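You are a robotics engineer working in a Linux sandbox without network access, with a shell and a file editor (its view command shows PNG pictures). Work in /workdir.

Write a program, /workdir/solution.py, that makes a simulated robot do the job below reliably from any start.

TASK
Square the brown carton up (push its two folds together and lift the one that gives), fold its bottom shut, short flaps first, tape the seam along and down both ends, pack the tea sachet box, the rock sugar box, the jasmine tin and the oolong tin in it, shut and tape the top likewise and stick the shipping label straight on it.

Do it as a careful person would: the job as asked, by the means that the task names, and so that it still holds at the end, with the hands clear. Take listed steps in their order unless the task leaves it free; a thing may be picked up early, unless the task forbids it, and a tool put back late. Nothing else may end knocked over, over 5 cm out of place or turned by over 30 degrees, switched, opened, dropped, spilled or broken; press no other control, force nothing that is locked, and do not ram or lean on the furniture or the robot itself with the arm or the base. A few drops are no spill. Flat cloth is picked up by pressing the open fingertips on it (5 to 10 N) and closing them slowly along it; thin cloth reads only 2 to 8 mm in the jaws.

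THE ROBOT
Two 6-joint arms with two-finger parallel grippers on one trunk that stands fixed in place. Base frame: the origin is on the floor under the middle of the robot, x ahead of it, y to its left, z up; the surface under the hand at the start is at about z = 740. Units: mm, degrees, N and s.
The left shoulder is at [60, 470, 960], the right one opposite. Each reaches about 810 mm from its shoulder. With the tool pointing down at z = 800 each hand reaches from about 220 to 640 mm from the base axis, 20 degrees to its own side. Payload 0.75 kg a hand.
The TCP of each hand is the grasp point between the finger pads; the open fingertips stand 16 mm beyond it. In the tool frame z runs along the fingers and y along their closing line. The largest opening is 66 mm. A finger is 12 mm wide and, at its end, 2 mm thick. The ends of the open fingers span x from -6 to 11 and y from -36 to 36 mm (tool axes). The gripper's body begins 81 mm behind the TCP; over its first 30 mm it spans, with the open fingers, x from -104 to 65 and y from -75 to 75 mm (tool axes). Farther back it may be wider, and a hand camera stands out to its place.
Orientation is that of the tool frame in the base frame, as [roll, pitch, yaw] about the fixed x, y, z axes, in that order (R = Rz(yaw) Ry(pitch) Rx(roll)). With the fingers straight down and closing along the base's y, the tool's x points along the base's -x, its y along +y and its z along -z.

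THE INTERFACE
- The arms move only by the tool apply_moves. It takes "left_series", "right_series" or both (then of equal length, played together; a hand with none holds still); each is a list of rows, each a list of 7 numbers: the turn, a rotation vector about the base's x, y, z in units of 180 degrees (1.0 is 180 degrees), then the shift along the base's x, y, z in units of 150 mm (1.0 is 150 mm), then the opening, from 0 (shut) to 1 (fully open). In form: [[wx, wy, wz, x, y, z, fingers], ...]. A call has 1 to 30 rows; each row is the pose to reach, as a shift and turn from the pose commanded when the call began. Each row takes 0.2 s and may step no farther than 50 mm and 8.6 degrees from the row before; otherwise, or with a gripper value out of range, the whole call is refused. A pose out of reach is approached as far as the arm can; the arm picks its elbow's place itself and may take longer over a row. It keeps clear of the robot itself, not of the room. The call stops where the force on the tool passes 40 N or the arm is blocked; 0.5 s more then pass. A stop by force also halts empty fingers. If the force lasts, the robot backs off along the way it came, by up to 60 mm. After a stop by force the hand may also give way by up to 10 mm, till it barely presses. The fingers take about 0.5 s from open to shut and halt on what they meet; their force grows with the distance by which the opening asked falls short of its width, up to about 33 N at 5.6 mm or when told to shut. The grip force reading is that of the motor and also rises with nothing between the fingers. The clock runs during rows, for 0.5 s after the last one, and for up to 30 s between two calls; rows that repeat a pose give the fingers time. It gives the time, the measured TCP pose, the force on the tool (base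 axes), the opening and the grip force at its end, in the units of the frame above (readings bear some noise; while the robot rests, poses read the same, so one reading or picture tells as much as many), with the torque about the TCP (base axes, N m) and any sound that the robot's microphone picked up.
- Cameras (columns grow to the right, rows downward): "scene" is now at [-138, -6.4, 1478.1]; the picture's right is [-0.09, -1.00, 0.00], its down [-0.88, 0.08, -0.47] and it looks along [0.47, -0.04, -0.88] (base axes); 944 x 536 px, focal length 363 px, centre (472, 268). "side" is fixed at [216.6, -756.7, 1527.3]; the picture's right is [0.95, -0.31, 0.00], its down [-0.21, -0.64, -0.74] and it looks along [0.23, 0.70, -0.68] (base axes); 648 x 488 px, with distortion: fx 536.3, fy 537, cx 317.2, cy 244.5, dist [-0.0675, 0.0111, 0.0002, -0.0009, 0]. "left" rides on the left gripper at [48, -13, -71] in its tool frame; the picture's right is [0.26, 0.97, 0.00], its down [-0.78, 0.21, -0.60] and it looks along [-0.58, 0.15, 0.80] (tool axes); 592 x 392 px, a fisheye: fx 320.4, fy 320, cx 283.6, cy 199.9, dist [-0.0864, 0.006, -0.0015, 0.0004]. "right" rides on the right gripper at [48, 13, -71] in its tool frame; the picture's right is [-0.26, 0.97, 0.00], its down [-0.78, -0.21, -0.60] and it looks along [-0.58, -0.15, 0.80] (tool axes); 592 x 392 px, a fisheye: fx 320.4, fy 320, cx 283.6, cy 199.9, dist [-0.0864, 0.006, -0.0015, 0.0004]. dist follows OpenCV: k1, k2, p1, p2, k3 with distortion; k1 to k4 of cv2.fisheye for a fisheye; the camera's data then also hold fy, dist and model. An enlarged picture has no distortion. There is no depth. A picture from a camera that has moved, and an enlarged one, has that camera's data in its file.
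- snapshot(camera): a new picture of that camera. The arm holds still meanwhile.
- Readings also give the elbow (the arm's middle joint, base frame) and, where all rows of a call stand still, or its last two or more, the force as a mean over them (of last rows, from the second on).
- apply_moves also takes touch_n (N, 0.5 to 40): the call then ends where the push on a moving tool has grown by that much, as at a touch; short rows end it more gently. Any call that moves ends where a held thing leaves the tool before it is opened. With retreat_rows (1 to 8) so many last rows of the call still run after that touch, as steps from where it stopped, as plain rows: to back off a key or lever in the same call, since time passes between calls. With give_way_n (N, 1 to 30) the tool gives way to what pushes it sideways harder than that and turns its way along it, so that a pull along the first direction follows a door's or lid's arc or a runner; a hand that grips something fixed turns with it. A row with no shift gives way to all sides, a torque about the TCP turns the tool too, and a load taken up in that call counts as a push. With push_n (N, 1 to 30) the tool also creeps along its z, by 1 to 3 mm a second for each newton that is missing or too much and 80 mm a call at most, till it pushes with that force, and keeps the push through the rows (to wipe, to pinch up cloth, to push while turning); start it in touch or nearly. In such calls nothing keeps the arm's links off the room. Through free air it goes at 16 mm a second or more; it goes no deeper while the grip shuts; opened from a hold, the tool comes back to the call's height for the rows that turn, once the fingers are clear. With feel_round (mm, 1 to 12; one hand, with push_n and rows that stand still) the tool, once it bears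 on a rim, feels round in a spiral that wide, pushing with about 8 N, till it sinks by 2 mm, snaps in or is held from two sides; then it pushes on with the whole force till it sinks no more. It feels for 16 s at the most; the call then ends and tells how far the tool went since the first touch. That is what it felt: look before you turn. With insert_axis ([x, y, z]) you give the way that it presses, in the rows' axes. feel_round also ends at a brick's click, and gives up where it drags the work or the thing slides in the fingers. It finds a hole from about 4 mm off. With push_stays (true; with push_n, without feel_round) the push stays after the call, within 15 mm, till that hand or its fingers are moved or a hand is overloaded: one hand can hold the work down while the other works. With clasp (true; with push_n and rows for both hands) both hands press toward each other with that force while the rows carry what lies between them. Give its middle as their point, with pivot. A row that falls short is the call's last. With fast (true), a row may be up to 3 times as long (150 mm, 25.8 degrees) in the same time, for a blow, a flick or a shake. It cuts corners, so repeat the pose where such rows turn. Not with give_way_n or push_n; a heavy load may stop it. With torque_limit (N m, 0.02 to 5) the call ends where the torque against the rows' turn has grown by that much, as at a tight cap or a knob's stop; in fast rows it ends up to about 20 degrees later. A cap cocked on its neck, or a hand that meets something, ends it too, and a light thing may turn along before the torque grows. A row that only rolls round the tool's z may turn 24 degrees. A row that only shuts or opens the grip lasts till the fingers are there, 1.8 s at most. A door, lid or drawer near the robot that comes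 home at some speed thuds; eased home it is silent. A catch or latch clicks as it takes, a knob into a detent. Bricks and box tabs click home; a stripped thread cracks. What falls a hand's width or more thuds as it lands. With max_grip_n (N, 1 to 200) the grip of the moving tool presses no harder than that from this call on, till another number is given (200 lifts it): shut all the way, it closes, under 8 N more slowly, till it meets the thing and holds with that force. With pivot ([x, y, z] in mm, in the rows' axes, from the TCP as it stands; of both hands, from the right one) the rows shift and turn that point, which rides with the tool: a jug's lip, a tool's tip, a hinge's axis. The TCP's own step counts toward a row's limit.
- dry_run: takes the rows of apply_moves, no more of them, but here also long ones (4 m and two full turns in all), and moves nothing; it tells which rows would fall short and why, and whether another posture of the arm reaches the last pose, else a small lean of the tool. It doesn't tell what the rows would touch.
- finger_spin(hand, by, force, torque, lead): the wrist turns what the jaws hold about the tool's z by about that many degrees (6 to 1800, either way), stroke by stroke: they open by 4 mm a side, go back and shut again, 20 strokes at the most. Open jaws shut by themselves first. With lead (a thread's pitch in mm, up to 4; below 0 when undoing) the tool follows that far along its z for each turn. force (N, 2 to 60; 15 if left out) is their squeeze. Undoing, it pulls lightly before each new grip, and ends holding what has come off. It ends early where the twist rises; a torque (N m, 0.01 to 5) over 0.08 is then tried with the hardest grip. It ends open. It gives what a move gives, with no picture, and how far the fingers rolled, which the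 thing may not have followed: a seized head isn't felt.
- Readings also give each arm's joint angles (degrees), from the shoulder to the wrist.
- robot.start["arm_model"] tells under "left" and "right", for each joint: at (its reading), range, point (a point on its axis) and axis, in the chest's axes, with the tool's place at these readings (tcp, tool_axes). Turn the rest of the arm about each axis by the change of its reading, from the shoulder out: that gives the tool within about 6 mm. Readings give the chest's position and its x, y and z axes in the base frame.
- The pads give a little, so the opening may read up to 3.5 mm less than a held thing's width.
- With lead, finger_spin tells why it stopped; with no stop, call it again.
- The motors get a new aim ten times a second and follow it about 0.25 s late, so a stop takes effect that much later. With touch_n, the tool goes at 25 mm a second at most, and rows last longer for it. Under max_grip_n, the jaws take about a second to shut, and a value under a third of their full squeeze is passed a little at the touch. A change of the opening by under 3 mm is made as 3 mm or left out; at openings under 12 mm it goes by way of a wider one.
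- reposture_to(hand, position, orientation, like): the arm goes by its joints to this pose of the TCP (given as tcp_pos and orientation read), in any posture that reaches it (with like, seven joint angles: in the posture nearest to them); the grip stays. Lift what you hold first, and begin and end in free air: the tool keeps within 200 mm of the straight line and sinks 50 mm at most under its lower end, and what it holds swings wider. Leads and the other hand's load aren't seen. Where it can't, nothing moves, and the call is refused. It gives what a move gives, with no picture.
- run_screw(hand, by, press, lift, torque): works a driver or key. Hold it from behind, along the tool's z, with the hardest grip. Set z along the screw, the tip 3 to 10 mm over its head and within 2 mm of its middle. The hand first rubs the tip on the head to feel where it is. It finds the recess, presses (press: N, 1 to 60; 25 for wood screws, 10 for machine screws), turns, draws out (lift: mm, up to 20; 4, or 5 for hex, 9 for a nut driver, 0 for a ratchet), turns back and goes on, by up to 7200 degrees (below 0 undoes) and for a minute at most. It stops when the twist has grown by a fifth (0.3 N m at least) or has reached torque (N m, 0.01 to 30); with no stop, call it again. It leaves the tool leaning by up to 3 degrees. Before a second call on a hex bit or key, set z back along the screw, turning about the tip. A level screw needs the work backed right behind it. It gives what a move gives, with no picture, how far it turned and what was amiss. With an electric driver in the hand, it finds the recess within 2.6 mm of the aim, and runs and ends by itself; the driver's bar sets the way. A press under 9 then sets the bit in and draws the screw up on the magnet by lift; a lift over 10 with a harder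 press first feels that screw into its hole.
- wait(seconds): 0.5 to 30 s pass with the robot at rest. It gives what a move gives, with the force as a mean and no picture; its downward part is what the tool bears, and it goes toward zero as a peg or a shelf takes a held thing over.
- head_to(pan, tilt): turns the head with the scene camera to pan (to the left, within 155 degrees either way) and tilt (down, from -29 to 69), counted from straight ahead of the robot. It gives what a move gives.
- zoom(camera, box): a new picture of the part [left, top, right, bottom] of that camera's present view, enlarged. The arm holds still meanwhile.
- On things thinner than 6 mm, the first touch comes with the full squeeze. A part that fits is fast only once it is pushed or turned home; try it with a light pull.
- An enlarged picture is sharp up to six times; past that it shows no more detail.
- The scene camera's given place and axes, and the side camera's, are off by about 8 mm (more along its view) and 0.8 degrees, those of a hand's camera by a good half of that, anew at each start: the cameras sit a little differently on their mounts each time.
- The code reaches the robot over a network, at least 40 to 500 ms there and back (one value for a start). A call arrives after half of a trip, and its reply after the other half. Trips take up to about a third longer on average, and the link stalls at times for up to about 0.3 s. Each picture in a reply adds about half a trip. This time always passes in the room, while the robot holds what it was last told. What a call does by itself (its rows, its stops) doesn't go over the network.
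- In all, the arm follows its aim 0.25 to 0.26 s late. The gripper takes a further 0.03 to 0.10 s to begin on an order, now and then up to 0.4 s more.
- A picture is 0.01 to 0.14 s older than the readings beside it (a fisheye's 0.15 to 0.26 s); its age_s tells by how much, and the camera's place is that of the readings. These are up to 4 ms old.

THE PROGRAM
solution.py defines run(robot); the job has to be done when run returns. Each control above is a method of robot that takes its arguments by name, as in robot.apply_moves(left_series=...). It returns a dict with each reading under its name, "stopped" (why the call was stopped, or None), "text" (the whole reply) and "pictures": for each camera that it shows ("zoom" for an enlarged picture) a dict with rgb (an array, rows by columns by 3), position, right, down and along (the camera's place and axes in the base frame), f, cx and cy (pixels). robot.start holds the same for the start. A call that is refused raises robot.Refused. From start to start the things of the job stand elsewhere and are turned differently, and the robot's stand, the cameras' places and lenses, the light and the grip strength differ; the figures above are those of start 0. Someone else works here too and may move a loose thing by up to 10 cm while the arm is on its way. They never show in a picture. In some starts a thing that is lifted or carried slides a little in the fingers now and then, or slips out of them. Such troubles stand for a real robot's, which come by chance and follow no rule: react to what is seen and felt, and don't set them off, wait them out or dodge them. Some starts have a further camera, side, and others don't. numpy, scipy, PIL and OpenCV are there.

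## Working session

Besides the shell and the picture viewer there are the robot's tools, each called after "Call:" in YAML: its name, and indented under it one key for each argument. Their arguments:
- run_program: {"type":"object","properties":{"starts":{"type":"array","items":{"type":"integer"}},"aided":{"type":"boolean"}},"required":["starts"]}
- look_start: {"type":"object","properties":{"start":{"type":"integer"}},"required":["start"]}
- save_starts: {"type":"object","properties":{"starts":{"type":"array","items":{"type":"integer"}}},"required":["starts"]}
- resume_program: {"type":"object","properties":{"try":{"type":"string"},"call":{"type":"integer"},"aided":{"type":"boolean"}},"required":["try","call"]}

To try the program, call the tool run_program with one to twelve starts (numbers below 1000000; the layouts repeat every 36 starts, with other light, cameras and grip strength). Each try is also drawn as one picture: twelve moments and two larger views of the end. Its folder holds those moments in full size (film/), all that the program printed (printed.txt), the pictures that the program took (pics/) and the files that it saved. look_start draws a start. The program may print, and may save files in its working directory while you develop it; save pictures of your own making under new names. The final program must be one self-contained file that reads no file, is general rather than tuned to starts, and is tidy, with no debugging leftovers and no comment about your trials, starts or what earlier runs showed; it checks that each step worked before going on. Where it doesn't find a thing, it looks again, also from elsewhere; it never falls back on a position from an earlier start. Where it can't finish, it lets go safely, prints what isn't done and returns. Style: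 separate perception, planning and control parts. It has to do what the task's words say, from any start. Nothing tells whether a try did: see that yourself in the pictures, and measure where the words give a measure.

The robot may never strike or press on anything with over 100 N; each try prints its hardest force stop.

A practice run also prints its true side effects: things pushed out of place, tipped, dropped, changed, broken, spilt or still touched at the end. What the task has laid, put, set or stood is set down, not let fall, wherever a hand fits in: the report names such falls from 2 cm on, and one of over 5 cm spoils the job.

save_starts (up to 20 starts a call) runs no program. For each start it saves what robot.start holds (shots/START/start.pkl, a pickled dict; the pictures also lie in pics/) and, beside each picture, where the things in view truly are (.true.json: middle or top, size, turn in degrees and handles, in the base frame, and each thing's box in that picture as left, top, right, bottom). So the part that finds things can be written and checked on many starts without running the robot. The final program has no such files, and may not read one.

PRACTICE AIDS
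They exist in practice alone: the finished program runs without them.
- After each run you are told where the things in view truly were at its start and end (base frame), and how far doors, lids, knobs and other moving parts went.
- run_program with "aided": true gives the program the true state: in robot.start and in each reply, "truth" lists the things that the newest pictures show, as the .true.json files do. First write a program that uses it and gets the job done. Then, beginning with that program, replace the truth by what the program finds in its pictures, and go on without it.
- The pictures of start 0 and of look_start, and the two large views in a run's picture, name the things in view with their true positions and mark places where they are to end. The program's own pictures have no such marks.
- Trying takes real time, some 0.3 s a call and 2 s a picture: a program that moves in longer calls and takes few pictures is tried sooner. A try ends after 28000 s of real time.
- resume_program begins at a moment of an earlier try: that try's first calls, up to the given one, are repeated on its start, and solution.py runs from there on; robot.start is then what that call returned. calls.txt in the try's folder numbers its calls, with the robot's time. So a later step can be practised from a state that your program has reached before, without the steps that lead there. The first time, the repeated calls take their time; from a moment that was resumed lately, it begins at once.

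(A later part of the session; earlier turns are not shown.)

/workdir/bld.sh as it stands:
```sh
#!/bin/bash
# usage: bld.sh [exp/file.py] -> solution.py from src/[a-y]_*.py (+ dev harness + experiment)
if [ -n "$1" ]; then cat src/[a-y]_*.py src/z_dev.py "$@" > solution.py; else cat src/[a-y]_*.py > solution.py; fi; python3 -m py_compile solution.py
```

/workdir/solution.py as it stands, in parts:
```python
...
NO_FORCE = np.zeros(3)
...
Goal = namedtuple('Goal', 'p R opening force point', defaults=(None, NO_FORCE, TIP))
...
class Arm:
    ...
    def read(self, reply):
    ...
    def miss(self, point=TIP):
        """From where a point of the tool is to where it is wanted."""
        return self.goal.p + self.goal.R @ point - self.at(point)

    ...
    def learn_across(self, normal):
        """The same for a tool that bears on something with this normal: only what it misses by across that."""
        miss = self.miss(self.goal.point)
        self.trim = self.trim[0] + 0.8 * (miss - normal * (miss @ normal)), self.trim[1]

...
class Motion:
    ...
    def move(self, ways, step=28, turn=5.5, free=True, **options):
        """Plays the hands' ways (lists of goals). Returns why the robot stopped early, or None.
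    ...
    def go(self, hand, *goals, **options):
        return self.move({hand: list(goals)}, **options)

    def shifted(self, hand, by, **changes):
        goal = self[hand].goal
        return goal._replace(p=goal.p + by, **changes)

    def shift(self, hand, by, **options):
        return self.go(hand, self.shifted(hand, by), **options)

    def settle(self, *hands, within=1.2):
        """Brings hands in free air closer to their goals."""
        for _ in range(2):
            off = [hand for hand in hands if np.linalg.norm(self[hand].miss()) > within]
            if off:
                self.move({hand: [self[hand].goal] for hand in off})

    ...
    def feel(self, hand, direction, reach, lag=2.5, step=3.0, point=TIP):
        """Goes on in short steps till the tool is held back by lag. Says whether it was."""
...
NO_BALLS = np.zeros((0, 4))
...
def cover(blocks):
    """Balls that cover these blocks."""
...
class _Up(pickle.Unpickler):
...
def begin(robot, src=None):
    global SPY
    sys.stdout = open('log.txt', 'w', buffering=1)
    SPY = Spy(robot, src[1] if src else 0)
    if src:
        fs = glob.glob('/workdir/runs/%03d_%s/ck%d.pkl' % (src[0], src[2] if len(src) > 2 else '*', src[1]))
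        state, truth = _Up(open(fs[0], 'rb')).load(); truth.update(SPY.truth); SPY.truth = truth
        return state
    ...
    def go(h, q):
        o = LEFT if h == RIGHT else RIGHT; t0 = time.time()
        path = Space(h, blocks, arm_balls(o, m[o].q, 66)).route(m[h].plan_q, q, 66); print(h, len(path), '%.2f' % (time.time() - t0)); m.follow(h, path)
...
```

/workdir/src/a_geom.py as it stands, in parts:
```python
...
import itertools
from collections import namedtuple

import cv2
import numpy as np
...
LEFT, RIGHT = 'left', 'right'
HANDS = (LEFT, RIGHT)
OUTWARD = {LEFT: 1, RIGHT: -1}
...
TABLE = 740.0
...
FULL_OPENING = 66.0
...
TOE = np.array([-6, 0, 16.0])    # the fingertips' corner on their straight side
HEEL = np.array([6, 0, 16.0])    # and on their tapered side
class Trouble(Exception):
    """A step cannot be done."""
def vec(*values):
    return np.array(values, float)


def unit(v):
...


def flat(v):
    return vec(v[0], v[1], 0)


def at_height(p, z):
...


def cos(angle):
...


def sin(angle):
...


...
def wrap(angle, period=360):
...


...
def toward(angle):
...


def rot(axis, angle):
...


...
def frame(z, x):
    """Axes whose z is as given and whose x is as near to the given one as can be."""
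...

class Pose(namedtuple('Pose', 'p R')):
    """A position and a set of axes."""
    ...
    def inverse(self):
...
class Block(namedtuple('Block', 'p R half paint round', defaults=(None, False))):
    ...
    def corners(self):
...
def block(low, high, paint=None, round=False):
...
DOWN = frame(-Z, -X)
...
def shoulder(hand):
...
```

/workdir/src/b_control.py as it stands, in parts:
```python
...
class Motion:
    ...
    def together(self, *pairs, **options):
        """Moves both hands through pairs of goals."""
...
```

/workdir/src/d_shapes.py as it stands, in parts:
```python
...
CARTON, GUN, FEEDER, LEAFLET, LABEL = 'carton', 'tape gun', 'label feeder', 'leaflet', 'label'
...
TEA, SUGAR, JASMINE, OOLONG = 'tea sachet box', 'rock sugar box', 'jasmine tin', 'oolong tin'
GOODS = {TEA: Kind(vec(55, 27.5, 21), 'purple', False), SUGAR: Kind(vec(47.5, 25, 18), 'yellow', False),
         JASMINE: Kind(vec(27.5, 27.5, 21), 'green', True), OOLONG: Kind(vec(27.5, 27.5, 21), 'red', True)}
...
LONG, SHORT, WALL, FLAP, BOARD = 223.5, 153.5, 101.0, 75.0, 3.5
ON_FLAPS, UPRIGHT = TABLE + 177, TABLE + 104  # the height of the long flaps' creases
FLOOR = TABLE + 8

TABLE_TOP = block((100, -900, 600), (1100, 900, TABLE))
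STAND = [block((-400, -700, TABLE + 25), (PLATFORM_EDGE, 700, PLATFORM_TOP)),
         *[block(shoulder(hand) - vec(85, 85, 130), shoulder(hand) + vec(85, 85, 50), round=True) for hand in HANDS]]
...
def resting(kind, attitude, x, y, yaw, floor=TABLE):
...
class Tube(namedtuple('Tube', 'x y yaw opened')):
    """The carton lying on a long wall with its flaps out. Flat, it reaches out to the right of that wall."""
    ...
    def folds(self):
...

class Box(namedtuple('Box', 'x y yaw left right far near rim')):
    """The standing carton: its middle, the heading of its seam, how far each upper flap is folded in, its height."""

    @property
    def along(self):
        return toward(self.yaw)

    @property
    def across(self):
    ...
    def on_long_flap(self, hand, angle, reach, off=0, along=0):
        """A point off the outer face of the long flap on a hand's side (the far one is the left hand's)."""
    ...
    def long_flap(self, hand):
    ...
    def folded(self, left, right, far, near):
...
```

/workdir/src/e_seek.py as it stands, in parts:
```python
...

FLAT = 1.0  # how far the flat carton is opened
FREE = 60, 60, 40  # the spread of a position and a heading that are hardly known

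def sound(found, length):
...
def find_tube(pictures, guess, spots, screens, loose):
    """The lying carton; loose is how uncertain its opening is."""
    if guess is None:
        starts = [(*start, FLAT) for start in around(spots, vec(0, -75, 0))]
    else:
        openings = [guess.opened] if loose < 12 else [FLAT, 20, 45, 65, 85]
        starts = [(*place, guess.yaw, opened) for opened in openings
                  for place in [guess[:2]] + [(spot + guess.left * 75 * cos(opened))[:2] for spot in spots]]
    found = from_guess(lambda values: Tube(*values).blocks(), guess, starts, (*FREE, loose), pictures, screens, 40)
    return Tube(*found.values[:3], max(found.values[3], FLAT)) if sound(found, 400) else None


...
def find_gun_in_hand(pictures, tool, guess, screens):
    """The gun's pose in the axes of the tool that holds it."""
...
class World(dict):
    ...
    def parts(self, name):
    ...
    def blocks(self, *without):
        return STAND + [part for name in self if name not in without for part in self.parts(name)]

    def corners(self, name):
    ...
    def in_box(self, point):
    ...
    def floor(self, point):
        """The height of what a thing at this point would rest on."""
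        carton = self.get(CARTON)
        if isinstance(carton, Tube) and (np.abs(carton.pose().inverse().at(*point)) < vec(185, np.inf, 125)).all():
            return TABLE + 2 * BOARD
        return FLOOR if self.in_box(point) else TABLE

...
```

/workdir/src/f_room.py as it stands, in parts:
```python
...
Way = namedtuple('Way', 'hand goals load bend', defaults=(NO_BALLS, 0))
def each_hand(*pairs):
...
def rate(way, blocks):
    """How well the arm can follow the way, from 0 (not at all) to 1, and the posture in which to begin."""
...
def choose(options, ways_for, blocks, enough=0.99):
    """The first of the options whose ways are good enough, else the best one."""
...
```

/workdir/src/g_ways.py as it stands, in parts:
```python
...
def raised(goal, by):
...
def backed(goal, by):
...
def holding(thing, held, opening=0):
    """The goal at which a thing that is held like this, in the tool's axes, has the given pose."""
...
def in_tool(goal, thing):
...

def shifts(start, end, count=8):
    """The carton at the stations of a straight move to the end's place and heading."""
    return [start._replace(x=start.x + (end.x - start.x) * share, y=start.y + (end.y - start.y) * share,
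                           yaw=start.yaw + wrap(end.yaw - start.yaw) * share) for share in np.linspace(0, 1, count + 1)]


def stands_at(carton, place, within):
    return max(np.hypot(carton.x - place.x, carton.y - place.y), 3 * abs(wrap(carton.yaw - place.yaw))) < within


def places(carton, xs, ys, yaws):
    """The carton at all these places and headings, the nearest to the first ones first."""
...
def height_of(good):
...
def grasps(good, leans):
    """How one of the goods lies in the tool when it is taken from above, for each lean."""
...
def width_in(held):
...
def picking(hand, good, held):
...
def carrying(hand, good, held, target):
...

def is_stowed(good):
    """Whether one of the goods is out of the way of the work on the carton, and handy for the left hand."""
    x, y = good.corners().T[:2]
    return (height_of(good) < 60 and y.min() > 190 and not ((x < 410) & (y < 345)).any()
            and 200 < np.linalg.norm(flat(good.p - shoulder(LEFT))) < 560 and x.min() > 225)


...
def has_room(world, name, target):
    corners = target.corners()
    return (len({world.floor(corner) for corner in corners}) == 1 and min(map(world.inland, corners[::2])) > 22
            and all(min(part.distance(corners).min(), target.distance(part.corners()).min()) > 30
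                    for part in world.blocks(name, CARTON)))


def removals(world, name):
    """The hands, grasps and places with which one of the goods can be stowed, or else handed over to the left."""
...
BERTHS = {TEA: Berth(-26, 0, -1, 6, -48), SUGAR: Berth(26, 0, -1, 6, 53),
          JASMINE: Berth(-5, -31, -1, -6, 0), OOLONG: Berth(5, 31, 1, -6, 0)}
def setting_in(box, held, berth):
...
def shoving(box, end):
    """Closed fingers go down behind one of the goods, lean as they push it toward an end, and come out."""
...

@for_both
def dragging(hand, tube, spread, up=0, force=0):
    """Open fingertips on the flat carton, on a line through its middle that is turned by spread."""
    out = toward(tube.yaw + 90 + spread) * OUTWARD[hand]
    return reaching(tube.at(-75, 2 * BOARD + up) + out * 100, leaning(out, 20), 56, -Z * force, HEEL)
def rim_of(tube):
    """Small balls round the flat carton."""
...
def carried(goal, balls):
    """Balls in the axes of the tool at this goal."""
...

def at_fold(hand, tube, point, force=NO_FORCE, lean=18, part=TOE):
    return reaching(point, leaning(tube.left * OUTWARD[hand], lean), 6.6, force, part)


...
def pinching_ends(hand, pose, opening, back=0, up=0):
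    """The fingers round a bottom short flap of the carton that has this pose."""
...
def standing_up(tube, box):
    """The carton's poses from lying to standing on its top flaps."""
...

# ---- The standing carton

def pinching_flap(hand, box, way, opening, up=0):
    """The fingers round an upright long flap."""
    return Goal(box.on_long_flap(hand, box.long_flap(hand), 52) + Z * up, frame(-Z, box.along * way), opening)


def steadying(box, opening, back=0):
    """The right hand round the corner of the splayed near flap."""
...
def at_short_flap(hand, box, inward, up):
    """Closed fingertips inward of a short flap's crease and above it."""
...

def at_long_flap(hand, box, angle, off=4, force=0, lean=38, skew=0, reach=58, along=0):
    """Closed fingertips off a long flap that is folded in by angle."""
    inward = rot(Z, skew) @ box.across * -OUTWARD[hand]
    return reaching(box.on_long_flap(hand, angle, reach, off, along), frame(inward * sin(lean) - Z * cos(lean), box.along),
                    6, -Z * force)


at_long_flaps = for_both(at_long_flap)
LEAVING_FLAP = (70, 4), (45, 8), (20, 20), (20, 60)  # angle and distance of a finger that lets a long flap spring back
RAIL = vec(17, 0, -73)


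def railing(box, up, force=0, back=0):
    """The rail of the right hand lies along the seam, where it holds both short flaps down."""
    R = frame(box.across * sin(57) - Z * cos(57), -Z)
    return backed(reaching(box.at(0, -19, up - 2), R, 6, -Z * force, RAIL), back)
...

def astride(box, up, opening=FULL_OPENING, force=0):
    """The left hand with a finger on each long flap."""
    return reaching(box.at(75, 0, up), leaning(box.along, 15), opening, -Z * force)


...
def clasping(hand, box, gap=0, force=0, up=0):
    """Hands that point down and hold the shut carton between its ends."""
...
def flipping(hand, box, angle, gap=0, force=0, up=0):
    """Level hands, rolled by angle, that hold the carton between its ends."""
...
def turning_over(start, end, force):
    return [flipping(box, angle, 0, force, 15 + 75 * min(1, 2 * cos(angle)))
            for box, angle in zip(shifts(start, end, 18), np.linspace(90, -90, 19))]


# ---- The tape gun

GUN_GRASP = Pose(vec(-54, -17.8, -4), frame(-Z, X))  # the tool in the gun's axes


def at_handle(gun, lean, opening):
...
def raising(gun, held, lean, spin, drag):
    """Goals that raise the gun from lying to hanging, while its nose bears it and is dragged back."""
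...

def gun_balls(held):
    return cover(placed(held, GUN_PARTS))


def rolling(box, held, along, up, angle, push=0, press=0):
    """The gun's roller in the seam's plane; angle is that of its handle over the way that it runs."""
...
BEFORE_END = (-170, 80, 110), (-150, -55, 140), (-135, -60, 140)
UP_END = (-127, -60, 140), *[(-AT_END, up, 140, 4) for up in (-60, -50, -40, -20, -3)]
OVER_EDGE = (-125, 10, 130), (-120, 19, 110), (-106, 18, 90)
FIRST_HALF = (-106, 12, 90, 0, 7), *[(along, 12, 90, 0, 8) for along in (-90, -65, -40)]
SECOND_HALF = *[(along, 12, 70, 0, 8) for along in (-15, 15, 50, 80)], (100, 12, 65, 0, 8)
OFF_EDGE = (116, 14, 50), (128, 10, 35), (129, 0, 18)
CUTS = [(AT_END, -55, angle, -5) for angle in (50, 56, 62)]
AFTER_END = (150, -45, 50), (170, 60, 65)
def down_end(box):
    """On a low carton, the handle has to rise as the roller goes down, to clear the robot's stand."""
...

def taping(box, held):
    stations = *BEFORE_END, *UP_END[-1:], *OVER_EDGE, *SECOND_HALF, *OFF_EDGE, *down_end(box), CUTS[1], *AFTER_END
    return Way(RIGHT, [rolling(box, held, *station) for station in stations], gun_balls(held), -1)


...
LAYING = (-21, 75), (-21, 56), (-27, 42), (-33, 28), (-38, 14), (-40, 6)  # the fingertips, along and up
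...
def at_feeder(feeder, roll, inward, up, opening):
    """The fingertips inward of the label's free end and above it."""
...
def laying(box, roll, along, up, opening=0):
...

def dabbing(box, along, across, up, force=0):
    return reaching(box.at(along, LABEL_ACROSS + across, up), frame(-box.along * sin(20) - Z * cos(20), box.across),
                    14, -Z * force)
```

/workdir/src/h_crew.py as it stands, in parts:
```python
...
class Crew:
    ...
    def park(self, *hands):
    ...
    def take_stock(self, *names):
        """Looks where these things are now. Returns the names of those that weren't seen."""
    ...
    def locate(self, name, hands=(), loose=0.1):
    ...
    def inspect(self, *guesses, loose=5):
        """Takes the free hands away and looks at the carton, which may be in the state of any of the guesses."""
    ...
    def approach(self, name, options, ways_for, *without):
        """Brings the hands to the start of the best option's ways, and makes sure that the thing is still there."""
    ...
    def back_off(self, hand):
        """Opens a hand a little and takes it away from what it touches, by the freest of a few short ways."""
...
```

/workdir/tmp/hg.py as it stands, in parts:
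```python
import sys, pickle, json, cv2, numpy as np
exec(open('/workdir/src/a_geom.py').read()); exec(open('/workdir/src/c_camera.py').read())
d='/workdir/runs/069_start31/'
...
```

```bash
cd /workdir && python3 - <<'E'
s=open('src/e_seek.py').read()
s=s.replace('''        return STAND + [part for name in self if name not in without for part in self.parts(name)]
''','''        """What stands in the way; the flat carton counts as part of the table."""
        return STAND + [part for name in self if name not in without and not is_flat(self[name]) for part in self.parts(name)]
''')
s=s.replace("        if isinstance(carton, Tube) and (np.abs(","        if is_flat(carton) and (np.abs(")
s=s.replace("FLAT = 1.0  # how far the flat carton is opened\n","")
s=s.replace('''    return Tube(*found.values[:3], max(found.values[3], FLAT)) if sound(found, 400) else None
''','''    if found is not None and found.values[3] < 12:
        found = fit(lambda values: Tube(*values, FLAT).blocks(), found.values[:3], FREE, pictures, (12, 6, 4, 3), screens)
    return Tube(*[*found.values, FLAT][:4]) if sound(found, 400) else None
''')
open('src/e_seek.py','w').write(s)
s=open('src/d_shapes.py').read()
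s=s.replace("FLOOR = TABLE + 8\n","FLOOR = TABLE + 8\nFLAT = 1.0  # how far the flat carton is opened\n")
s=s.replace("TABLE_TOP = block((100, -900, 600), (1100, 900, TABLE))","TABLE_TOP = block((100, -900, 600), (1100, 900, TABLE + 2 * BOARD))")
s=s.replace('''class Box(namedtuple''','''def is_flat(thing):
    return isinstance(thing, Tube) and thing.opened == FLAT


class Box(namedtuple''')
open('src/d_shapes.py','w').write(s)
s=open('src/g_ways.py').read()
s=s.replace("world.blocks(name, CARTON)","world.blocks(name)")
s=s.replace('''    x, y = good.corners().T[:2]
    return (height_of(good) < 60 and y.min() > 190 and not ((x < 410) & (y < 345)).any()
            and 200 < np.linalg.norm(flat(good.p - shoulder(LEFT))) < 560 and x.min() > 225)
''','''    x, y, z = good.corners().T
    return (z.max() < TABLE + 60 and z.min() < TABLE + 4 and x.min() > 215 - slack and y.min() > 195 - slack
            and not ((x < 415 - slack) & (y < 350 - slack)).any()
            and 200 - slack < np.linalg.norm(flat(good.p - shoulder(LEFT))) < 555 + slack)
''').replace("def is_stowed(good):","def is_stowed(good, slack=0):")
a=s.index('def shifts('); b=s.index('def stands_at')
s=s[:a]+'''def shifts(start, end, count=8, pivot=0):
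    """The carton at the stations of a move to the end's place and heading; it turns about a point pivot to its left."""
    first, last = (vec(carton.x, carton.y, 0) + toward(carton.yaw + 90) * pivot for carton in (start, end))
    stations = []
    for share in np.linspace(0, 1, count + 1):
        yaw = start.yaw + wrap(end.yaw - start.yaw) * share
        x, y, _ = first + (last - first) * share - toward(yaw + 90) * pivot
        stations.append(start._replace(x=x, y=y, yaw=yaw))
    return stations


'''+s[b:]
s=s.replace('''def at_fold(hand,''','''def drag(tube, place, count, skew):
    """The first stations of the flat carton's way to the place, and the hands' spread for them."""
    stations = shifts(tube, place, 12, -75)[:count]
    return stations, skew - wrap(stations[0].yaw + stations[-1].yaw, 720) / 2


def drag_ways(stations, spread):
    left, right = each_hand(dragging(stations[0], spread, 60), *[dragging(tube, spread) for tube in stations])
    return [left, right, Way(RIGHT, right.goals[2:], carried(right.goals[1], rim_of(stations[0])))]


def at_fold(hand,''')
s=s.replace('''@for_both
def beside_folds(hand, tube, gap, up):
    return at_fold(hand, tube, tube.folds()[hand] + tube.left * OUTWARD[hand] * gap + Z * up)
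''','''def left_lean(opened):
    """The left hand leans away as the wall beside it rises."""
    return np.interp(opened, (32, 45, 58, 70), (18, 22, 34, 42))


@for_both
def beside_folds(hand, tube, gap, up):
    lean = left_lean(tube.opened) if hand == LEFT else 18
    return at_fold(hand, tube, tube.folds()[hand] + tube.left * OUTWARD[hand] * gap + Z * up, lean=lean)


def on_arc(tube, hinge, angle, force=NO_FORCE, up=0):
    """The right hand at the fold that rises round the hinge."""
    return at_fold(RIGHT, tube, hinge + 150 * (Z * sin(angle) - tube.left * cos(angle)) + Z * up, force)


def raising_fold(tube, foot, hinge, angle):
    """The left hand backs its fold at the foot while the right one pushes the other fold up."""
    push, lean = np.interp(angle, (16, 24, 32, 45, 80), (26, 20, 13, 10, 6)), left_lean(angle)
    way = unit(tube.left * (220 + 150 * cos(angle)) - Z * 150 * sin(angle))
    heel = foot + tube.left * 12 * cos(lean) - Z * 1.7
    return {LEFT: at_fold(LEFT, tube, heel, -tube.left * push * (way @ tube.left) - Z, lean, HEEL),
            RIGHT: on_arc(tube, hinge, angle, way * push)}


def squaring_ways(tube):
    """All that the arms have to reach, once the carton lies here, till it stands."""
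    hinge, opened = tube.at(-110, 10), tube._replace(opened=86)
    left, right = each_hand(beside_folds(tube, 14, 60), beside_folds(tube, 0, 4))
    return [left, right._replace(goals=right.goals + [on_arc(tube, hinge, angle) for angle in (45, 90, 120, 147)]),
            Way(RIGHT, right.goals[1:], carried(right.goals[1], rim_of(tube))),
            *standing_ways(opened, Box(290, 0, 90, 0, 0, 0, 0, ON_FLAPS))]
''')
s=s.replace('''

# ---- The standing carton

def pinching_flap(hand, box, way, opening, up=0):
    """The fingers round an upright long flap."""
    return Goal(box.on_long_flap(hand, box.long_flap(hand), 52) + Z * up, frame(-Z, box.along * way), opening)
''','''

def standing_ways(tube, box):
    poses = standing_up(tube, box)
    return each_hand(pinching_ends(poses[0], 50, 68, 110), pinching_ends(poses[0], 50, 68, 8),
                     *[pinching_ends(pose, 0) for pose in poses], pinching_ends(poses[-1], 40, up=48))


# ---- The standing carton

def pinching_flap(hand, way, box, opening, back=0):
    """The fingers round an upright long flap."""
    return Goal(box.on_long_flap(hand, box.long_flap(hand), 52) + Z * back, frame(-Z, box.along * way), opening)
''')
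s=s.replace('''def at_long_flap(hand,''','''# The stations of the fingers that fold the short flaps: from outside, and as deep as the goods or the walls allow.
SHORT_START = (-45, 120), (-35, 55)
SHORT_FOLD = (0, 55), (25, 50), (42, 30), (42, 5), (40, -16)
SHORT_OVERBEND = (36, 0), (32, -25), (24, -36), (14, -38), (36, -20), (40, 20)


def short_flap_ways(box):
    deep = SHORT_OVERBEND if box.rim == ON_FLAPS else ()
    return each_hand(*[at_short_flap(box, *station) for station in (*SHORT_START, *SHORT_FOLD, *deep, (25, 120))])


def at_long_flap(hand,''')
s=s.replace('''RAIL = vec(17, 0, -73)
''','''RAIL = vec(17, 0, -73)


def long_flap_ways(box):
    return each_hand(at_long_flaps(box, 0, 40, reach=110), at_long_flaps(box, 0, 25), at_long_flaps(box, 45), at_long_flaps(box, 100))
''')
s=s.replace('''@for_both
def splaying(''','''def far_flap(box, angle, off=4, force=0):
    return at_long_flap(LEFT, box, angle, off - 2, force, lean=50)


def near_flap(box, angle, off=4, force=0):
    return at_long_flap(RIGHT, box, angle, off - 2, force, lean=42, skew=28)


def shutting_ways(box):
    return [Way(LEFT, [raised(far_flap(box, box.far, 45), 80), far_flap(box, box.far, 32), far_flap(box, 0), far_flap(box, 90)]),
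            Way(RIGHT, [railing(box, 150), railing(box, 3), railing(box, 70, back=110), raised(near_flap(box, box.near, 60), 90),
                        near_flap(box, box.near, 35), near_flap(box, 0), near_flap(box, 90)])]


@for_both
def splaying(''')
s=s.replace('''def astride(box,''','''def splaying_ways(box):
    return each_hand(splaying(box, 60, 115), splaying(box, 60, 55),
                     *[splaying(box, 75 + 55 * sin(angle), 55 * cos(angle)) for angle in (35, 60, 80, 100)],
                     splaying(box, 122, 10), splaying(box, 100, 50), splaying(box, 95, 110))


def packing_ways(box):
    tin = in_tool(Goal(Z * 17, DOWN), resting(GOODS[JASMINE], np.eye(3), 0, 0, 0, -21))
    return [Way(RIGHT, [steadying(box, 50, 76), steadying(box, 0)]),
            *[Way(LEFT, setting_in(box, tin, berth)) for berth in BERTHS.values()]]


def astride(box,''')
s=s.replace('''            for box, angle in zip(shifts(start, end, 18), np.linspace(90, -90, 19))]
''','''            for box, angle in zip(shifts(start, end, 18), np.linspace(90, -90, 19))]


def flipping_ways(start, end):
    return each_hand(flipping(start, 90, 60, up=150), flipping(start, 90, 25), *turning_over(start, end, 0),
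                     flipping(end, -90, 25), flipping(end, -90, 60, up=150))
''')
s=s.replace('''def gun_balls(held):''','''def fetching(gun, lean, spin):
    grasp = at_handle(gun, lean, 50)
    return Way(RIGHT, [raised(backed(grasp, 50), 60), backed(grasp, 50), grasp, *raising(gun, GUN_HELD, lean, spin, 100)[1:]],
               gun_balls(GUN_HELD)[:0], -1)


def gun_balls(held):''')
s=s.replace("gun_balls(GUN_HELD)[:0], -1)","bend=-1)")
s=s.replace("# the tool in the gun's axes\n","# the tool in the gun's axes\nGUN_HELD = GUN_GRASP.inverse()\n")
s=s.replace('''def taping(box, held):
    stations = *BEFORE_END, *UP_END[-1:], *OVER_EDGE, *SECOND_HALF, *OFF_EDGE, *down_end(box), CUTS[1], *AFTER_END
    return Way(RIGHT, [rolling(box, held, *station) for station in stations], gun_balls(held), -1)
''','''def beside_tape(box, up, force=0):
    """The left hand holds the carton down by its far flap."""
    return at_long_flap(LEFT, box, 90, up + 2, force, reach=22, along=-10)


def taping_ways(box, held=GUN_HELD):
    stations = *BEFORE_END, *UP_END[-1:], *OVER_EDGE, *SECOND_HALF, *OFF_EDGE, *down_end(box), CUTS[1], *AFTER_END
    return [Way(RIGHT, [rolling(box, held, *station) for station in stations], gun_balls(held), -1),
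            Way(LEFT, [astride(box, 110), astride(box, 0), astride(box, 45), beside_tape(box, 50), beside_tape(box, 0)])]
''')
s=s.replace('''def dabbing(box,''','''def label_ways(feeder, box, roll):
    return [Way(RIGHT, [at_feeder(feeder, roll, *station, 30) for station in ((-40, 60), (-25, 3), (17, -3), (0, 60), (-20, 130))]),
            Way(RIGHT, [laying(box, roll, *station) for station in ((-21, 130), *LAYING, (-75, 12), (-130, 60))])]


def dabbing(box,''')
open('src/g_ways.py','w').write(s)
s=open('src/a_geom.py').read()
s=s.replace("from collections import namedtuple\n","from collections import namedtuple\nfrom functools import partial\n")
open('src/a_geom.py','w').write(s)
E
cat > src/i_job.py <<'E'


# ======================================================================================
# The job: its steps
# ======================================================================================

WORK_PLACES = (345, 365, 325, 385), (-20, 0, -40, 20, -60, 45), (142, 135, 150)
FLIP_PLACES = (340, 320, 360, 300), (-20, 0, 20, 45), (90,)


class Job(Crew):
    """Each step first looks at how things stand, so that it can be tried again; it raises Trouble if it fails."""

    def __init__(self, robot):
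        super().__init__(robot)
        self.held = {}  # for each hand that carries something, its name and how it lies in the tool
        self.packed = []

    def steps(self):
        return [('look the table over', self.survey), ('clear the goods out of the way', self.clear_table),
                ('square the carton up', self.square_up), ('stand it bottom up', self.stand_up),
                ('fold its bottom shut', self.shut_bottom), ('tape the bottom', self.tape),
                ('lay the tape gun down', self.lay_gun_down), ('turn the carton upright', self.turn_over),
                ('open its top wide', self.splay), ('pack the goods', self.pack), ('shut the top', self.shut_top),
                ('tape the top', self.tape), ('put the tape gun back', self.lay_gun_down),
                ('stick the label on', self.label), ('take the hands away', self.park)]

    def persist(self, step, tries=4):
        for left in reversed(range(tries)):
            try:
                return step()
            except Trouble:
                self.withdraw()
                if not left:
                    raise

    def withdraw(self):
        """Frees the hands after a mishap; only the tape gun stays in its hand."""
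        for hand in HANDS:
            name = self.held.get(hand, [None])[0] if self.motion[hand].opening > 10 else None
            if name in GOODS:
                self.motion.feel(hand, -Z, 250, step=6)
            if name != GUN:
                self.held.pop(hand, None)
                self.loads.pop(hand, None)
                self.back_off(hand)

    def take(self, hand, name, held, balls):
        self.held[hand], self.loads[hand] = (name, held), balls

    def release(self, hand, opening):
        self.motion.grip(hand, opening, max_grip_n=200)
        self.held.pop(hand, None)
        self.loads.pop(hand, None)

    def check_width(self, hand, width, what, within=6):
        if abs(self.motion[hand].opening - width) > within:
            raise Trouble(f'the {hand} hand does not hold the {what}')

    def check_arrival(self, *hands, within=10):
        if any(np.linalg.norm(self.motion[hand].miss()) > within for hand in hands):
            raise Trouble('a hand was held back')

    # ---- The goods

    def unpacked(self):
        return [name for name in GOODS if name not in self.packed]

    def pick_up(self, hand, name, held):
        grasp = holding(self.world[name], held, FULL_OPENING)
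        self.motion.go(hand, raised(grasp, 45))
        self.motion.settle(hand)
        self.motion.go(hand, grasp, step=10, free=False)
        self.check_arrival(hand)
        self.motion.grip(hand, 0, max_grip_n=12)
        self.check_width(hand, width_in(held), name)
        self.take(hand, name, held, cover([held]))
        self.motion.shift(hand, Z * 62, step=15)

    def put_down(self, hand, goal):
        name, held = self.held[hand]
        self.motion.go(hand, raised(goal, 48))
        self.motion.go(hand, goal, step=8, free=False)
        self.check_width(hand, width_in(held), name)
        self.world[name] = Pose(self.motion[hand].p, goal.R).place(held)
        self.release(hand, min(width_in(held) + 9, FULL_OPENING))
        self.motion.shift(hand, Z * 52, step=15)

    def stow(self, name):
        hand, held, target = self.approach(name, partial(removals, self.world, name),
                                           lambda option: [carrying(option[0], self.world[name], *option[1:])])
        self.pick_up(hand, name, held)
        end = raised(holding(target, held), 2)
        self.motion.go(hand, raised(end, 60), step=18)
        self.put_down(hand, end)
        self.world[name] = target

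    def clear_table(self):
        """Brings the goods that are still to be packed to where they are handy but not in the way."""
        for _ in range(10):
            for name in self.take_stock(GUN, FEEDER, *self.unpacked()):
                self.locate(name)
            self.packed += [name for name in self.unpacked() if self.world.in_box(self.world[name].p)]
            astray = [name for name in self.unpacked() if not is_stowed(self.world[name], 12)]
            if not astray:
                return
            astray.sort(key=lambda name: -self.world[name].p[1])
            self.stow(next((name for name in astray if next(removals(self.world, name), None)), astray[0]))
        raise Trouble('the goods are still in the way')

    # ---- Erecting the carton

    def square_up(self):
        self.clear_table()
        if is_flat(self.inspect(loose=20)):
            self.drag_into_place()
        if self.world[CARTON].opened < 78:
            self.approach(CARTON, lambda: [None], lambda _: each_hand(beside_folds(self.world[CARTON], 14, 60)))
            tube = self.world[CARTON]
            self.raise_fold(tube, *(self.push_folds(tube) if is_flat(tube) else self.meet_folds(tube)))
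            if self.inspect(tube._replace(opened=85), loose=20).opened < 78:
                raise Trouble('the carton sprang back')

    def drag_into_place(self):
        place = choose(places(self.world[CARTON], (375, 395, 360), (0, -20, 20, 45, 70), (0, -10, 10, -20)),
                       squaring_ways, self.world.blocks(), 0.7)
        for _ in range(6):
            if stands_at(self.world[CARTON], place, 12):
                return
            option = self.approach(CARTON, lambda: itertools.product((13, 8, 5), (0, 25, -25, 50, -50)),
                                   lambda option: drag_ways(*drag(self.world[CARTON], place, *option)))
            stations, spread = drag(self.world[CARTON], place, *option)
            self.motion.together(dragging(stations[0], spread, 15))
            self.motion.together(dragging(stations[0], spread), *[dragging(tube, spread, 0, 8) for tube in stations],
                                 step=10, turn=3, free=False)
            self.motion.together(dragging(stations[-1], spread), dragging(stations[-1], spread, 60), step=15)
            self.inspect(stations[-1], loose=0.1)
        raise Trouble('the flat carton does not come along')

    def push_folds(self, tube):
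        """Pushes the folds together till the right one can be lifted. Returns the foot and the hinge for raising it."""
        motion, left = self.motion, tube.left
        motion.together(beside_folds(tube, 14, 15))
        table = {}
        for hand in HANDS:
            motion.feel(hand, -Z, 25)
            table[hand] = motion[hand].at(TOE)[2]
        tips = tube.folds()

        def pushing(force, gap=0, up=0):
            return {hand: at_fold(hand, tube, tips[hand] + left * OUTWARD[hand] * gap + Z * up,
                                  -left * OUTWARD[hand] * force - Z * 4 * (hand == LEFT and not up)) for hand in HANDS}

        for height in (6.5, 7.5, 5.5, 6.5, 8.5, 4.5):
            tips = {hand: at_height(tips[hand], table[hand] + height * (hand == RIGHT)) for hand in HANDS}
            motion.together(pushing(0, 10, 12))
            motion.together(pushing(0, 10), step=4, free=False)
            motion.together(pushing(0, -6), step=4, free=False)
            tips = {hand: tip + left * (left @ (motion[hand].at(TOE) - tip)) for hand, tip in tips.items()}
            for force in (10, 20, 28):
                motion.together(pushing(force), free=False)
            hinge = tips[RIGHT] + left * 150
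            motion.go(RIGHT, on_arc(tube, hinge, 16, left * 26), step=6, free=False)
            if (motion[LEFT].at(TOE) - motion[RIGHT].at(TOE)) @ left > 335:
                return motion[LEFT].at(TOE), hinge
            motion.go(RIGHT, on_arc(tube, hinge, 16), step=8, free=False)
            motion.together(pushing(0, 12, 20))
        raise Trouble('the folds do not give')

    def meet_folds(self, tube):
        self.motion.together(beside_folds(tube, 14, 10))
        self.motion.together(beside_folds(tube, 2, 6), step=6, free=False)
        return tube.at(112, 6), tube.at(-112, 8)

    def raise_fold(self, tube, foot, hinge):
        """Raises the right fold, and bends the walls on so far that they spring back to square."""
        motion, left = self.motion, tube.left
        motion.together(*[raising_fold(tube, foot, hinge, angle) for angle in (24, 32, 45, 58, 70, 80) if angle > tube.opened],
                        step=8, free=False)
        motion.go(RIGHT, on_arc(tube, hinge, 90, left * 2 - Z * 11), step=8, free=False)
        motion.go(LEFT, motion.shifted(LEFT, left * 50 + Z * 5, force=NO_FORCE), step=6)
        motion.shift(LEFT, Z * 150 + left * 20)
        motion.go(RIGHT, *[on_arc(tube, hinge, angle, (left * cos(angle) - Z * sin(angle)) * 7 - Z * 4)
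                           for angle in (105, 120, 135, 147)], step=8, free=False)
        motion.go(RIGHT, *[on_arc(tube, hinge, angle, up=(147 - angle) * 0.15) for angle in (130, 115, 100, 85)], step=8, free=False)
        motion.shift(RIGHT, Z * 60)

    def stand_up(self):
        if isinstance(self.inspect(), Box):
            return
        self.square_up()
        ends = places(Box(0, 0, 90, 0, 0, 0, 0, ON_FLAPS), (290, 310, 275), (0, -20, 20, 40), (90,))
        box = self.approach(CARTON, lambda: ends, lambda box: standing_ways(self.world[CARTON], box))
        motion, tube = self.motion, self.world[CARTON]
        poses = standing_up(tube, box)
        try:
            motion.together(pinching_ends(poses[0], 50, 68, 8))
            motion.together(pinching_ends(poses[0], 50), step=12, free=False)
            motion.together(*[pinching_ends(poses[0], opening) for opening in (12, 0, 0)], free=False)
            for hand in HANDS:
                self.check_width(hand, BOARD, 'flap', 3)
            motion.together(*[pinching_ends(pose, 0) for pose in poses[1:]], step=16, turn=4.5, free=False)
            motion.together(*[pinching_ends(poses[-1], opening) for opening in (15, 40, 40)], free=False)
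            motion.together(pinching_ends(poses[-1], 40, up=48), step=14)
        except Trouble:
            self.withdraw()
        if not isinstance(self.inspect(box, tube), Box):
            raise Trouble('the carton does not stand')

    # ---- Moving the standing carton

    def bring_box(self, ways_at, spots):
        """Brings the carton to where the ways that are to follow have room, unless they have it already."""
        blocks = self.world.blocks(CARTON, *self.packed)
        place = choose(places(self.world[CARTON], *spots), ways_at, blocks, 0.85)
        room = min(rate(way, blocks)[0] for way in ways_at(place))
        for _ in range(3):
            box = self.world[CARTON]
            if stands_at(box, place, 45) and all(rate(way, blocks)[0] > 0.6 * room for way in ways_at(box)):
                return box
            (self.slide_box if min(box.far, box.near) > 30 else self.lead_box)(place)
            self.inspect(box._replace(x=place.x, y=place.y, yaw=place.yaw))
        raise Trouble('the carton does not come along')

    def lead_box(self, place):
        """Leads the open carton by a long flap."""
        def way(option):
            hand, grip = option
            stations = shifts(self.world[CARTON], place)
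            return Way(hand, [grip(stations[0], 40, 75), *[grip(box, 40) for box in stations], grip(stations[-1], 30, 65)])

        grips = [(RIGHT, steadying)] if self.world[CARTON].near < -25 else [
            (hand, partial(pinching_flap, hand, OUTWARD[hand] * sign)) for sign in (1, -1) for hand in (RIGHT, LEFT)]
        hand, goals, *_ = way(self.approach(CARTON, lambda: grips, lambda option: [way(option)], *self.packed))
        self.pinch(hand, *goals[:2])
        self.motion.go(hand, *[raised(goal, 3)._replace(opening=0) for goal in goals[1:-1]], goals[-2]._replace(opening=0),
                       step=12, turn=4, free=False)
        self.motion.grip(hand, 30)
        self.motion.go(hand, goals[-1], step=12)

    def pinch(self, hand, before, at):
        self.motion.go(hand, before)
        self.motion.go(hand, at, step=12, free=False)
        self.check_arrival(hand)
        self.motion.go(hand, *[at._replace(opening=opening) for opening in (12, 0, 0)], free=False, max_grip_n=200)
        self.check_width(hand, BOARD, 'flap', 3)

    def slide_box(self, place):
        """Slides the shut carton between both hands."""
        self.approach(CARTON, lambda: [None], lambda _: each_hand(
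            clasping(self.world[CARTON], 14, up=75), *map(clasping, shifts(self.world[CARTON], place)), clasping(place, 35, up=80)),
            *self.packed)
        motion, stations = self.motion, shifts(self.world[CARTON], place)
        motion.together(clasping(stations[0], 14, up=45))
        motion.together(clasping(stations[0], 14), step=14, free=False)
        self.check_arrival(*HANDS)
        motion.together(clasping(stations[0]), clasping(stations[0], 0, 5), step=5, free=False)
        motion.together(*[clasping(box, 0, 5, 4) for box in stations], clasping(place, 0, 5), step=14, turn=4, free=False)
        motion.together(clasping(place), clasping(place, 25), clasping(place, 35, up=80), step=10)

    def turn_over(self):
        self.clear_table()
        if self.inspect().rim == UPRIGHT:
            return
        spots = (340, 320, 300, 280), (-20, 0, 20, 45, 70), (90,)
        end = choose(places(self.world[CARTON], *spots), lambda end: flipping_ways(end._replace(x=340, y=0), end),
                     self.world.blocks(CARTON), 0.85)
        self.bring_box(lambda box: flipping_ways(box, end), FLIP_PLACES)
        self.approach(CARTON, lambda: [None], lambda _: flipping_ways(self.world[CARTON], end))
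        motion, start = self.motion, self.world[CARTON]
        try:
            motion.together(flipping(start, 90, 25, up=20), flipping(start, 90, 20))
            motion.settle(*HANDS)
            motion.together(flipping(start, 90), flipping(start, 90, 0, 8), step=5, free=False)
            motion.together(*turning_over(start, end, 8), flipping(end, -90, 0, 8), step=14, turn=5, free=False)
            motion.together(flipping(end, -90), flipping(end, -90, 25), step=6)
            motion.together(flipping(end, -90, 60, up=150))
        except Trouble:
            self.withdraw()
        if self.inspect(end.folded(0, 0, 0, 0)._replace(rim=UPRIGHT), start).rim != UPRIGHT:
            raise Trouble('the carton was not turned over')

    # ---- The flaps

    def fold_short_flaps(self, rest):
        self.approach(CARTON, lambda: [None], lambda _: short_flap_ways(self.world[CARTON]), *self.packed)
        motion, box = self.motion, self.world[CARTON]
        motion.together(*[at_short_flap(box, *station) for station in SHORT_START])
        deep = SHORT_OVERBEND * 2 if box.rim == ON_FLAPS else ()
        motion.together(*[at_short_flap(box, *station) for station in (*SHORT_FOLD, *deep)], step=8, free=False)
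        motion.together(at_short_flap(box, 40, 40), at_short_flap(box, 25, 120), step=14)
        box = self.inspect(box._replace(left=rest, right=rest), loose=(20, 20, 5, 5))
        if min(box.left, box.right) < rest - 25:
            raise Trouble('a short flap is not folded in')

    def shut_bottom(self):
        self.inspect(loose=15)
        self.bring_box(lambda box: taping_ways(box) + short_flap_ways(box) + long_flap_ways(box), WORK_PLACES)
        self.fold_short_flaps(88)
        self.approach(CARTON, lambda: [None], lambda _: long_flap_ways(self.world[CARTON]))
        motion, box = self.motion, self.world[CARTON]
        motion.together(at_long_flaps(box, 0, 25))
        for angle in (15, 30, 45, 60, 75, 90, 100):
            motion.together(at_long_flaps(box, angle), step=8, free=False)
            self.check_arrival(*HANDS, within=18)
        motion.together(*[at_long_flaps(box, *station) for station in LEAVING_FLAP], step=10)
        self.check_long_flaps(box, 53)

    def check_long_flaps(self, box, rest):
        box = self.inspect(box.folded(88, 88, rest, rest), loose=(1, 1, 20, 20))
        if min(box.far, box.near) < 33:
            raise Trouble('a long flap is not folded in')

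    def splay(self):
        """Bends the long flaps outward, so that a hand fits between them."""
        self.inspect(loose=15)
        self.bring_box(splaying_ways, ((335, 350, 320), (10, -10, 30), (140, 132, 148)))
        self.approach(CARTON, lambda: [None], lambda _: splaying_ways(self.world[CARTON]))
        box = self.world[CARTON]
        ways = {way.hand: way.goals for way in splaying_ways(box)}
        self.motion.move({hand: goals[:2] for hand, goals in ways.items()}, step=12)
        self.motion.move({hand: goals[2:] for hand, goals in ways.items()}, step=9)
        box = self.inspect(box._replace(far=-48, near=-48), loose=(5, 5, 20, 20))
        if max(box.far, box.near) > -35:
            raise Trouble('a long flap is not bent out')

    def pack(self):
        self.inspect()
        self.clear_table()
        self.bring_box(packing_ways, ((335, 350, 320), (35, 20, 50), (140, 132, 148)))
        self.approach(CARTON, lambda: [None], lambda _: packing_ways(self.world[CARTON])[:1], *self.packed)
        self.pinch(RIGHT, steadying(self.world[CARTON], 50, 76), steadying(self.world[CARTON], 50))
        self.loads[RIGHT] = NO_BALLS
        self.locate(CARTON, loose=3)
        for name in self.unpacked():
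            self.put_in(name, BERTHS[name])
        self.release(RIGHT, 40)
        self.motion.go(RIGHT, backed(self.motion[RIGHT].goal, 70), step=14)

    def put_in(self, name, berth):
        motion, box = self.motion, self.world[CARTON]
        held = self.approach(name, lambda: grasps(self.world[name], [berth.lean]),
                             lambda held: [picking(LEFT, self.world[name], held)._replace(bend=1)])
        self.pick_up(LEFT, name, held)
        goals = setting_in(box, held, berth)
        self.begin([Way(LEFT, goals, bend=1)], CARTON, *GOODS)
        motion.go(LEFT, goals[1], step=18)
        motion.settle(LEFT)
        self.put_down(LEFT, goals[-1])
        self.packed.append(name)
        if berth.shoved:
            motion.go(LEFT, *shoving(box, berth.shoved), step=9, free=False)
            self.world[name] = self.world[name]._replace(p=at_height(box.at(np.sign(berth.shoved) * 82), self.world[name].p[2]))
        motion.go(LEFT, goals[1]._replace(opening=None), goals[0]._replace(opening=None), step=18)

    def shut_top(self):
        """The short flaps spring up, so the right hand's rail holds them down till the far long flap is over them."""
        self.inspect(loose=15)
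        self.bring_box(lambda box: taping_ways(box) + short_flap_ways(box) + shutting_ways(box), WORK_PLACES)
        self.fold_short_flaps(58)
        self.approach(CARTON, lambda: [None], lambda _: shutting_ways(self.world[CARTON]), *self.packed)
        motion, box = self.motion, self.world[CARTON]
        motion.go(LEFT, far_flap(box, box.far, 32))
        motion.go(RIGHT, railing(box, 110))
        motion.settle(RIGHT)
        motion.go(RIGHT, railing(box, 50), railing(box, 25, 3), railing(box, 4, 7), step=8, free=False)
        motion.go(LEFT, *[far_flap(box, angle) for angle in np.linspace(box.far, 50, 5)], step=10, free=False)
        self.check_arrival(LEFT, within=18)
        motion.go(RIGHT, railing(box, 15, back=5), railing(box, 50, back=35), railing(box, 70, back=110), step=10)
        motion.go(LEFT, far_flap(box, 70), far_flap(box, 90, force=10), step=10, free=False)
        self.check_arrival(LEFT, within=18)
        motion.go(RIGHT, raised(near_flap(box, box.near, 60), 90), near_flap(box, box.near, 35))
        motion.go(RIGHT, *[near_flap(box, angle) for angle in np.linspace(box.near, 70, 6)], near_flap(box, 90, force=10),
                  step=10, free=False)
        self.check_arrival(RIGHT, within=18)
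        motion.together(*[{LEFT: far_flap(box, *station), RIGHT: near_flap(box, *station)} for station in LEAVING_FLAP], step=10)
        self.check_long_flaps(box, 47)

    # ---- The tape

    def take_gun(self):
        options = list(itertools.product((10, 16, 6), (-45, -25, -65)))
        option = self.approach(GUN, lambda: options, lambda option: [fetching(self.world[GUN], *option)])
        motion, goals = self.motion, fetching(self.world[GUN], *option).goals
        for goal in goals[1:3]:
            motion.go(RIGHT, goal, step=12)
            motion.settle(RIGHT)
        self.check_arrival(RIGHT)
        motion.go(RIGHT, *[goals[2]._replace(opening=opening) for opening in (25, 0, 0)], free=False, max_grip_n=200)
        self.check_width(RIGHT, 22, GUN, 4)
        self.take(RIGHT, GUN, GUN_HELD, gun_balls(GUN_HELD))
        motion.go(RIGHT, *goals[3:], step=15, free=False)

    def gauge_gun(self):
        """Looks how the gun lies in the hand, as it can slide and turn there."""
        arm, held = self.motion[RIGHT], self.held[RIGHT][1]
        self.check_width(RIGHT, 22, GUN, 5)
        tool = Pose(arm.p, arm.R)
        pictures = self.sight.pictures(tool.at(*held.p), 190, [RIGHT])
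        held = find_gun_in_hand(pictures, tool, held, self.world.blocks(GUN)) or held
        self.take(RIGHT, GUN, held, gun_balls(held))
        return held

    def roll(self, box, stations, steer=True):
        """Runs the gun's roller through these stations; steer makes up for what it misses each by."""
        for station in stations:
            goal = rolling(box, self.held[RIGHT][1], *station)
            self.motion.go(RIGHT, goal, step=6, turn=3.5, free=False)
            if steer:
                self.motion[RIGHT].learn_across(unit(goal.force) if goal.force.any() else NO_FORCE)

    def tape(self):
        motion = self.motion
        self.inspect(loose=(1, 1, 15, 15))
        if RIGHT not in self.held:
            self.bring_box(taping_ways, WORK_PLACES)
            self.take_gun()
        self.approach(CARTON, lambda: [None], lambda _: taping_ways(self.world[CARTON], self.gauge_gun()), GUN, *self.packed)
        box = self.world[CARTON]
        motion.go(LEFT, astride(box, 75))
        motion.settle(LEFT)
        self.loads[LEFT] = NO_BALLS
        motion.go(LEFT, *[astride(box, *station) for station in ((45,), (32, 64, 5), (15, 56, 12), (0, 52, 12))], step=8, free=False)
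        self.check_arrival(LEFT, within=12)
        self.world[CARTON] = box.folded(90, 90, 90, 90)
        box = self.locate(CARTON)
        self.run_tape(box)
        motion.go(LEFT, motion.shifted(LEFT, Z * 70, force=NO_FORCE), step=10)
        del self.loads[LEFT]
        self.begin([Way(RIGHT, [rolling(box, self.held[RIGHT][1], -250, 110, 100)], bend=-1)], GUN)
        box = self.inspect(loose=(1, 1, 15, 15))
        if min(box.far, box.near) < 80:
            raise Trouble('the tape does not hold the flaps')

    def run_tape(self, box):
        """Up one end, along the seam and down the other end, where the tape is cut."""
        motion = self.motion
        motion.go(RIGHT, *[rolling(box, self.held[RIGHT][1], *station) for station in BEFORE_END[:2]])
        motion.settle(RIGHT)
        self.gauge_gun()
        motion.sounds.clear()
        self.roll(box, (BEFORE_END[2], *UP_END, *OVER_EDGE))
        self.gauge_gun()
        self.roll(box, FIRST_HALF)
        motion.go(LEFT, motion.shifted(LEFT, Z * 45, force=NO_FORCE), step=10)
        motion.go(LEFT, motion.shifted(LEFT, box.across * 110 + Z * 10), beside_tape(box, 40))
        motion.go(LEFT, beside_tape(box, 2), beside_tape(box, 0, 12), step=8, free=False)
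        self.roll(box, (*SECOND_HALF, *OFF_EDGE, down_end(box)[0]))
        self.roll(box, down_end(box)[1:], steer=False)
        for cut in CUTS:
            self.roll(box, [cut], steer=False)
            if 'snap' in motion.sounds:
                break
        self.roll(box, AFTER_END[:1], steer=False)
        motion.go(RIGHT, *[rolling(box, self.held[RIGHT][1], *station) for station in (AFTER_END[1], (100, 120, 70))])

    def lay_gun_down(self):
        if RIGHT not in self.held:
            return
        motion, place, held = self.motion, self.world[GUN], self.gauge_gun()

        def way(option):
            turn, lean, spin = option
            goals = raising(place._replace(R=rot(Z, turn) @ place.R), held, lean, spin, 0)[::-1]
            return Way(RIGHT, goals + [raised(goals[-1], 75)._replace(opening=50)], gun_balls(held), -1)

        options = itertools.product((0, 8, -8), (16, 10), (-45, -25, -65))
        goals = way(option := choose(options, lambda option: [way(option)], self.world.blocks(GUN))).goals
        self.begin([way(option)], GUN)
        motion.settle(RIGHT)
        motion.go(RIGHT, *goals[1:-1], step=15, free=False)
        motion.grip(RIGHT, 30)
        self.release(RIGHT, 50)
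        motion.go(RIGHT, goals[-1], step=20)
        self.locate(GUN, [RIGHT])

    # ---- The label

    def label(self):
        motion, box = self.motion, self.inspect(loose=0.1)
        roll = self.approach(FEEDER, lambda: (1, -1), lambda roll: label_ways(self.world[FEEDER], box, roll), CARTON, *self.packed)
        at = partial(at_feeder, self.world[FEEDER], roll)
        motion.go(RIGHT, at(-25, 3, 30))
        motion.settle(RIGHT)
        motion.go(RIGHT, at(17, -3, 30), step=10)
        motion.settle(RIGHT)
        motion.go(RIGHT, *[at(17, -3, opening) for opening in (12, 0, 0)], free=False, max_grip_n=200)
        motion.go(RIGHT, at(10, 15, 0), at(0, 60, 0), at(-20, 130, 0), step=8, free=False)
        self.loads[RIGHT] = vec((0, 0, 45, 40), (0, 0, 90, 40))
        self.begin(label_ways(self.world[FEEDER], box, roll)[1:], CARTON, *self.packed)
        box = self.locate(CARTON)
        motion.go(RIGHT, laying(box, roll, *LAYING[0]))
        motion.settle(RIGHT)
        motion.go(RIGHT, *[laying(box, roll, *station) for station in LAYING[1:]], step=6, free=False)
        self.begin([Way(LEFT, [dabbing(box, 40, 0, 100), dabbing(box, 40, 0, 0), dabbing(box, -50, 0, 0)])], CARTON, *self.packed)
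        self.dab(box, 40, 0)
        self.dab(box, 0, 0, stay=True)
        self.release(RIGHT, 10)
        motion.go(RIGHT, laying(box, roll, -55, 8, 10), laying(box, roll, -75, 12, 10), step=5, free=False)
        motion.go(RIGHT, laying(box, roll, -130, 60, 10))
        self.park(RIGHT)
        for along, across in ((-25, 0), (-48, 22), (-48, -22), (0, -22), (45, -22), (45, 22), (0, 22)):
            self.dab(box, along, across)
        motion.shift(LEFT, Z * 80, free=False)
        self.inspect(loose=0.1)

    def dab(self, box, along, across, stay=False):
        self.motion.go(LEFT, self.motion[LEFT].goal._replace(force=NO_FORCE), raised(self.motion[LEFT].goal, 14)._replace(force=NO_FORCE),
                       dabbing(box, along, across, 14))
        self.motion.go(LEFT, dabbing(box, along, across, 2), dabbing(box, along, across, 0, 6), step=6, free=False)


def run(robot):
    job = Job(robot)
    steps = job.steps()
    for index, (_, step) in enumerate(steps):
        try:
            job.persist(step)
        except Trouble as trouble:
            print(f'Stopped, as {trouble}. Not done: ' + '; '.join(name for name, _ in steps[index:]))
            return
    print('The carton is packed, taped and labelled.')
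E
python3 - <<'E'
s=open('/workdir/src/i_job.py').read()
s=s.replace('''        self.approach(CARTON, lambda: [None], lambda _: taping_ways(self.world[CARTON], self.gauge_gun()), GUN, *self.packed)
''','''        held = self.gauge_gun()
        self.approach(CARTON, lambda: [None], lambda _: taping_ways(self.world[CARTON], held), GUN, *self.packed)
''')
open('/workdir/src/i_job.py','w').write(s)
E
./bld.sh && wc solution.py
```

```text
  2431  13574 115362 solution.py
```

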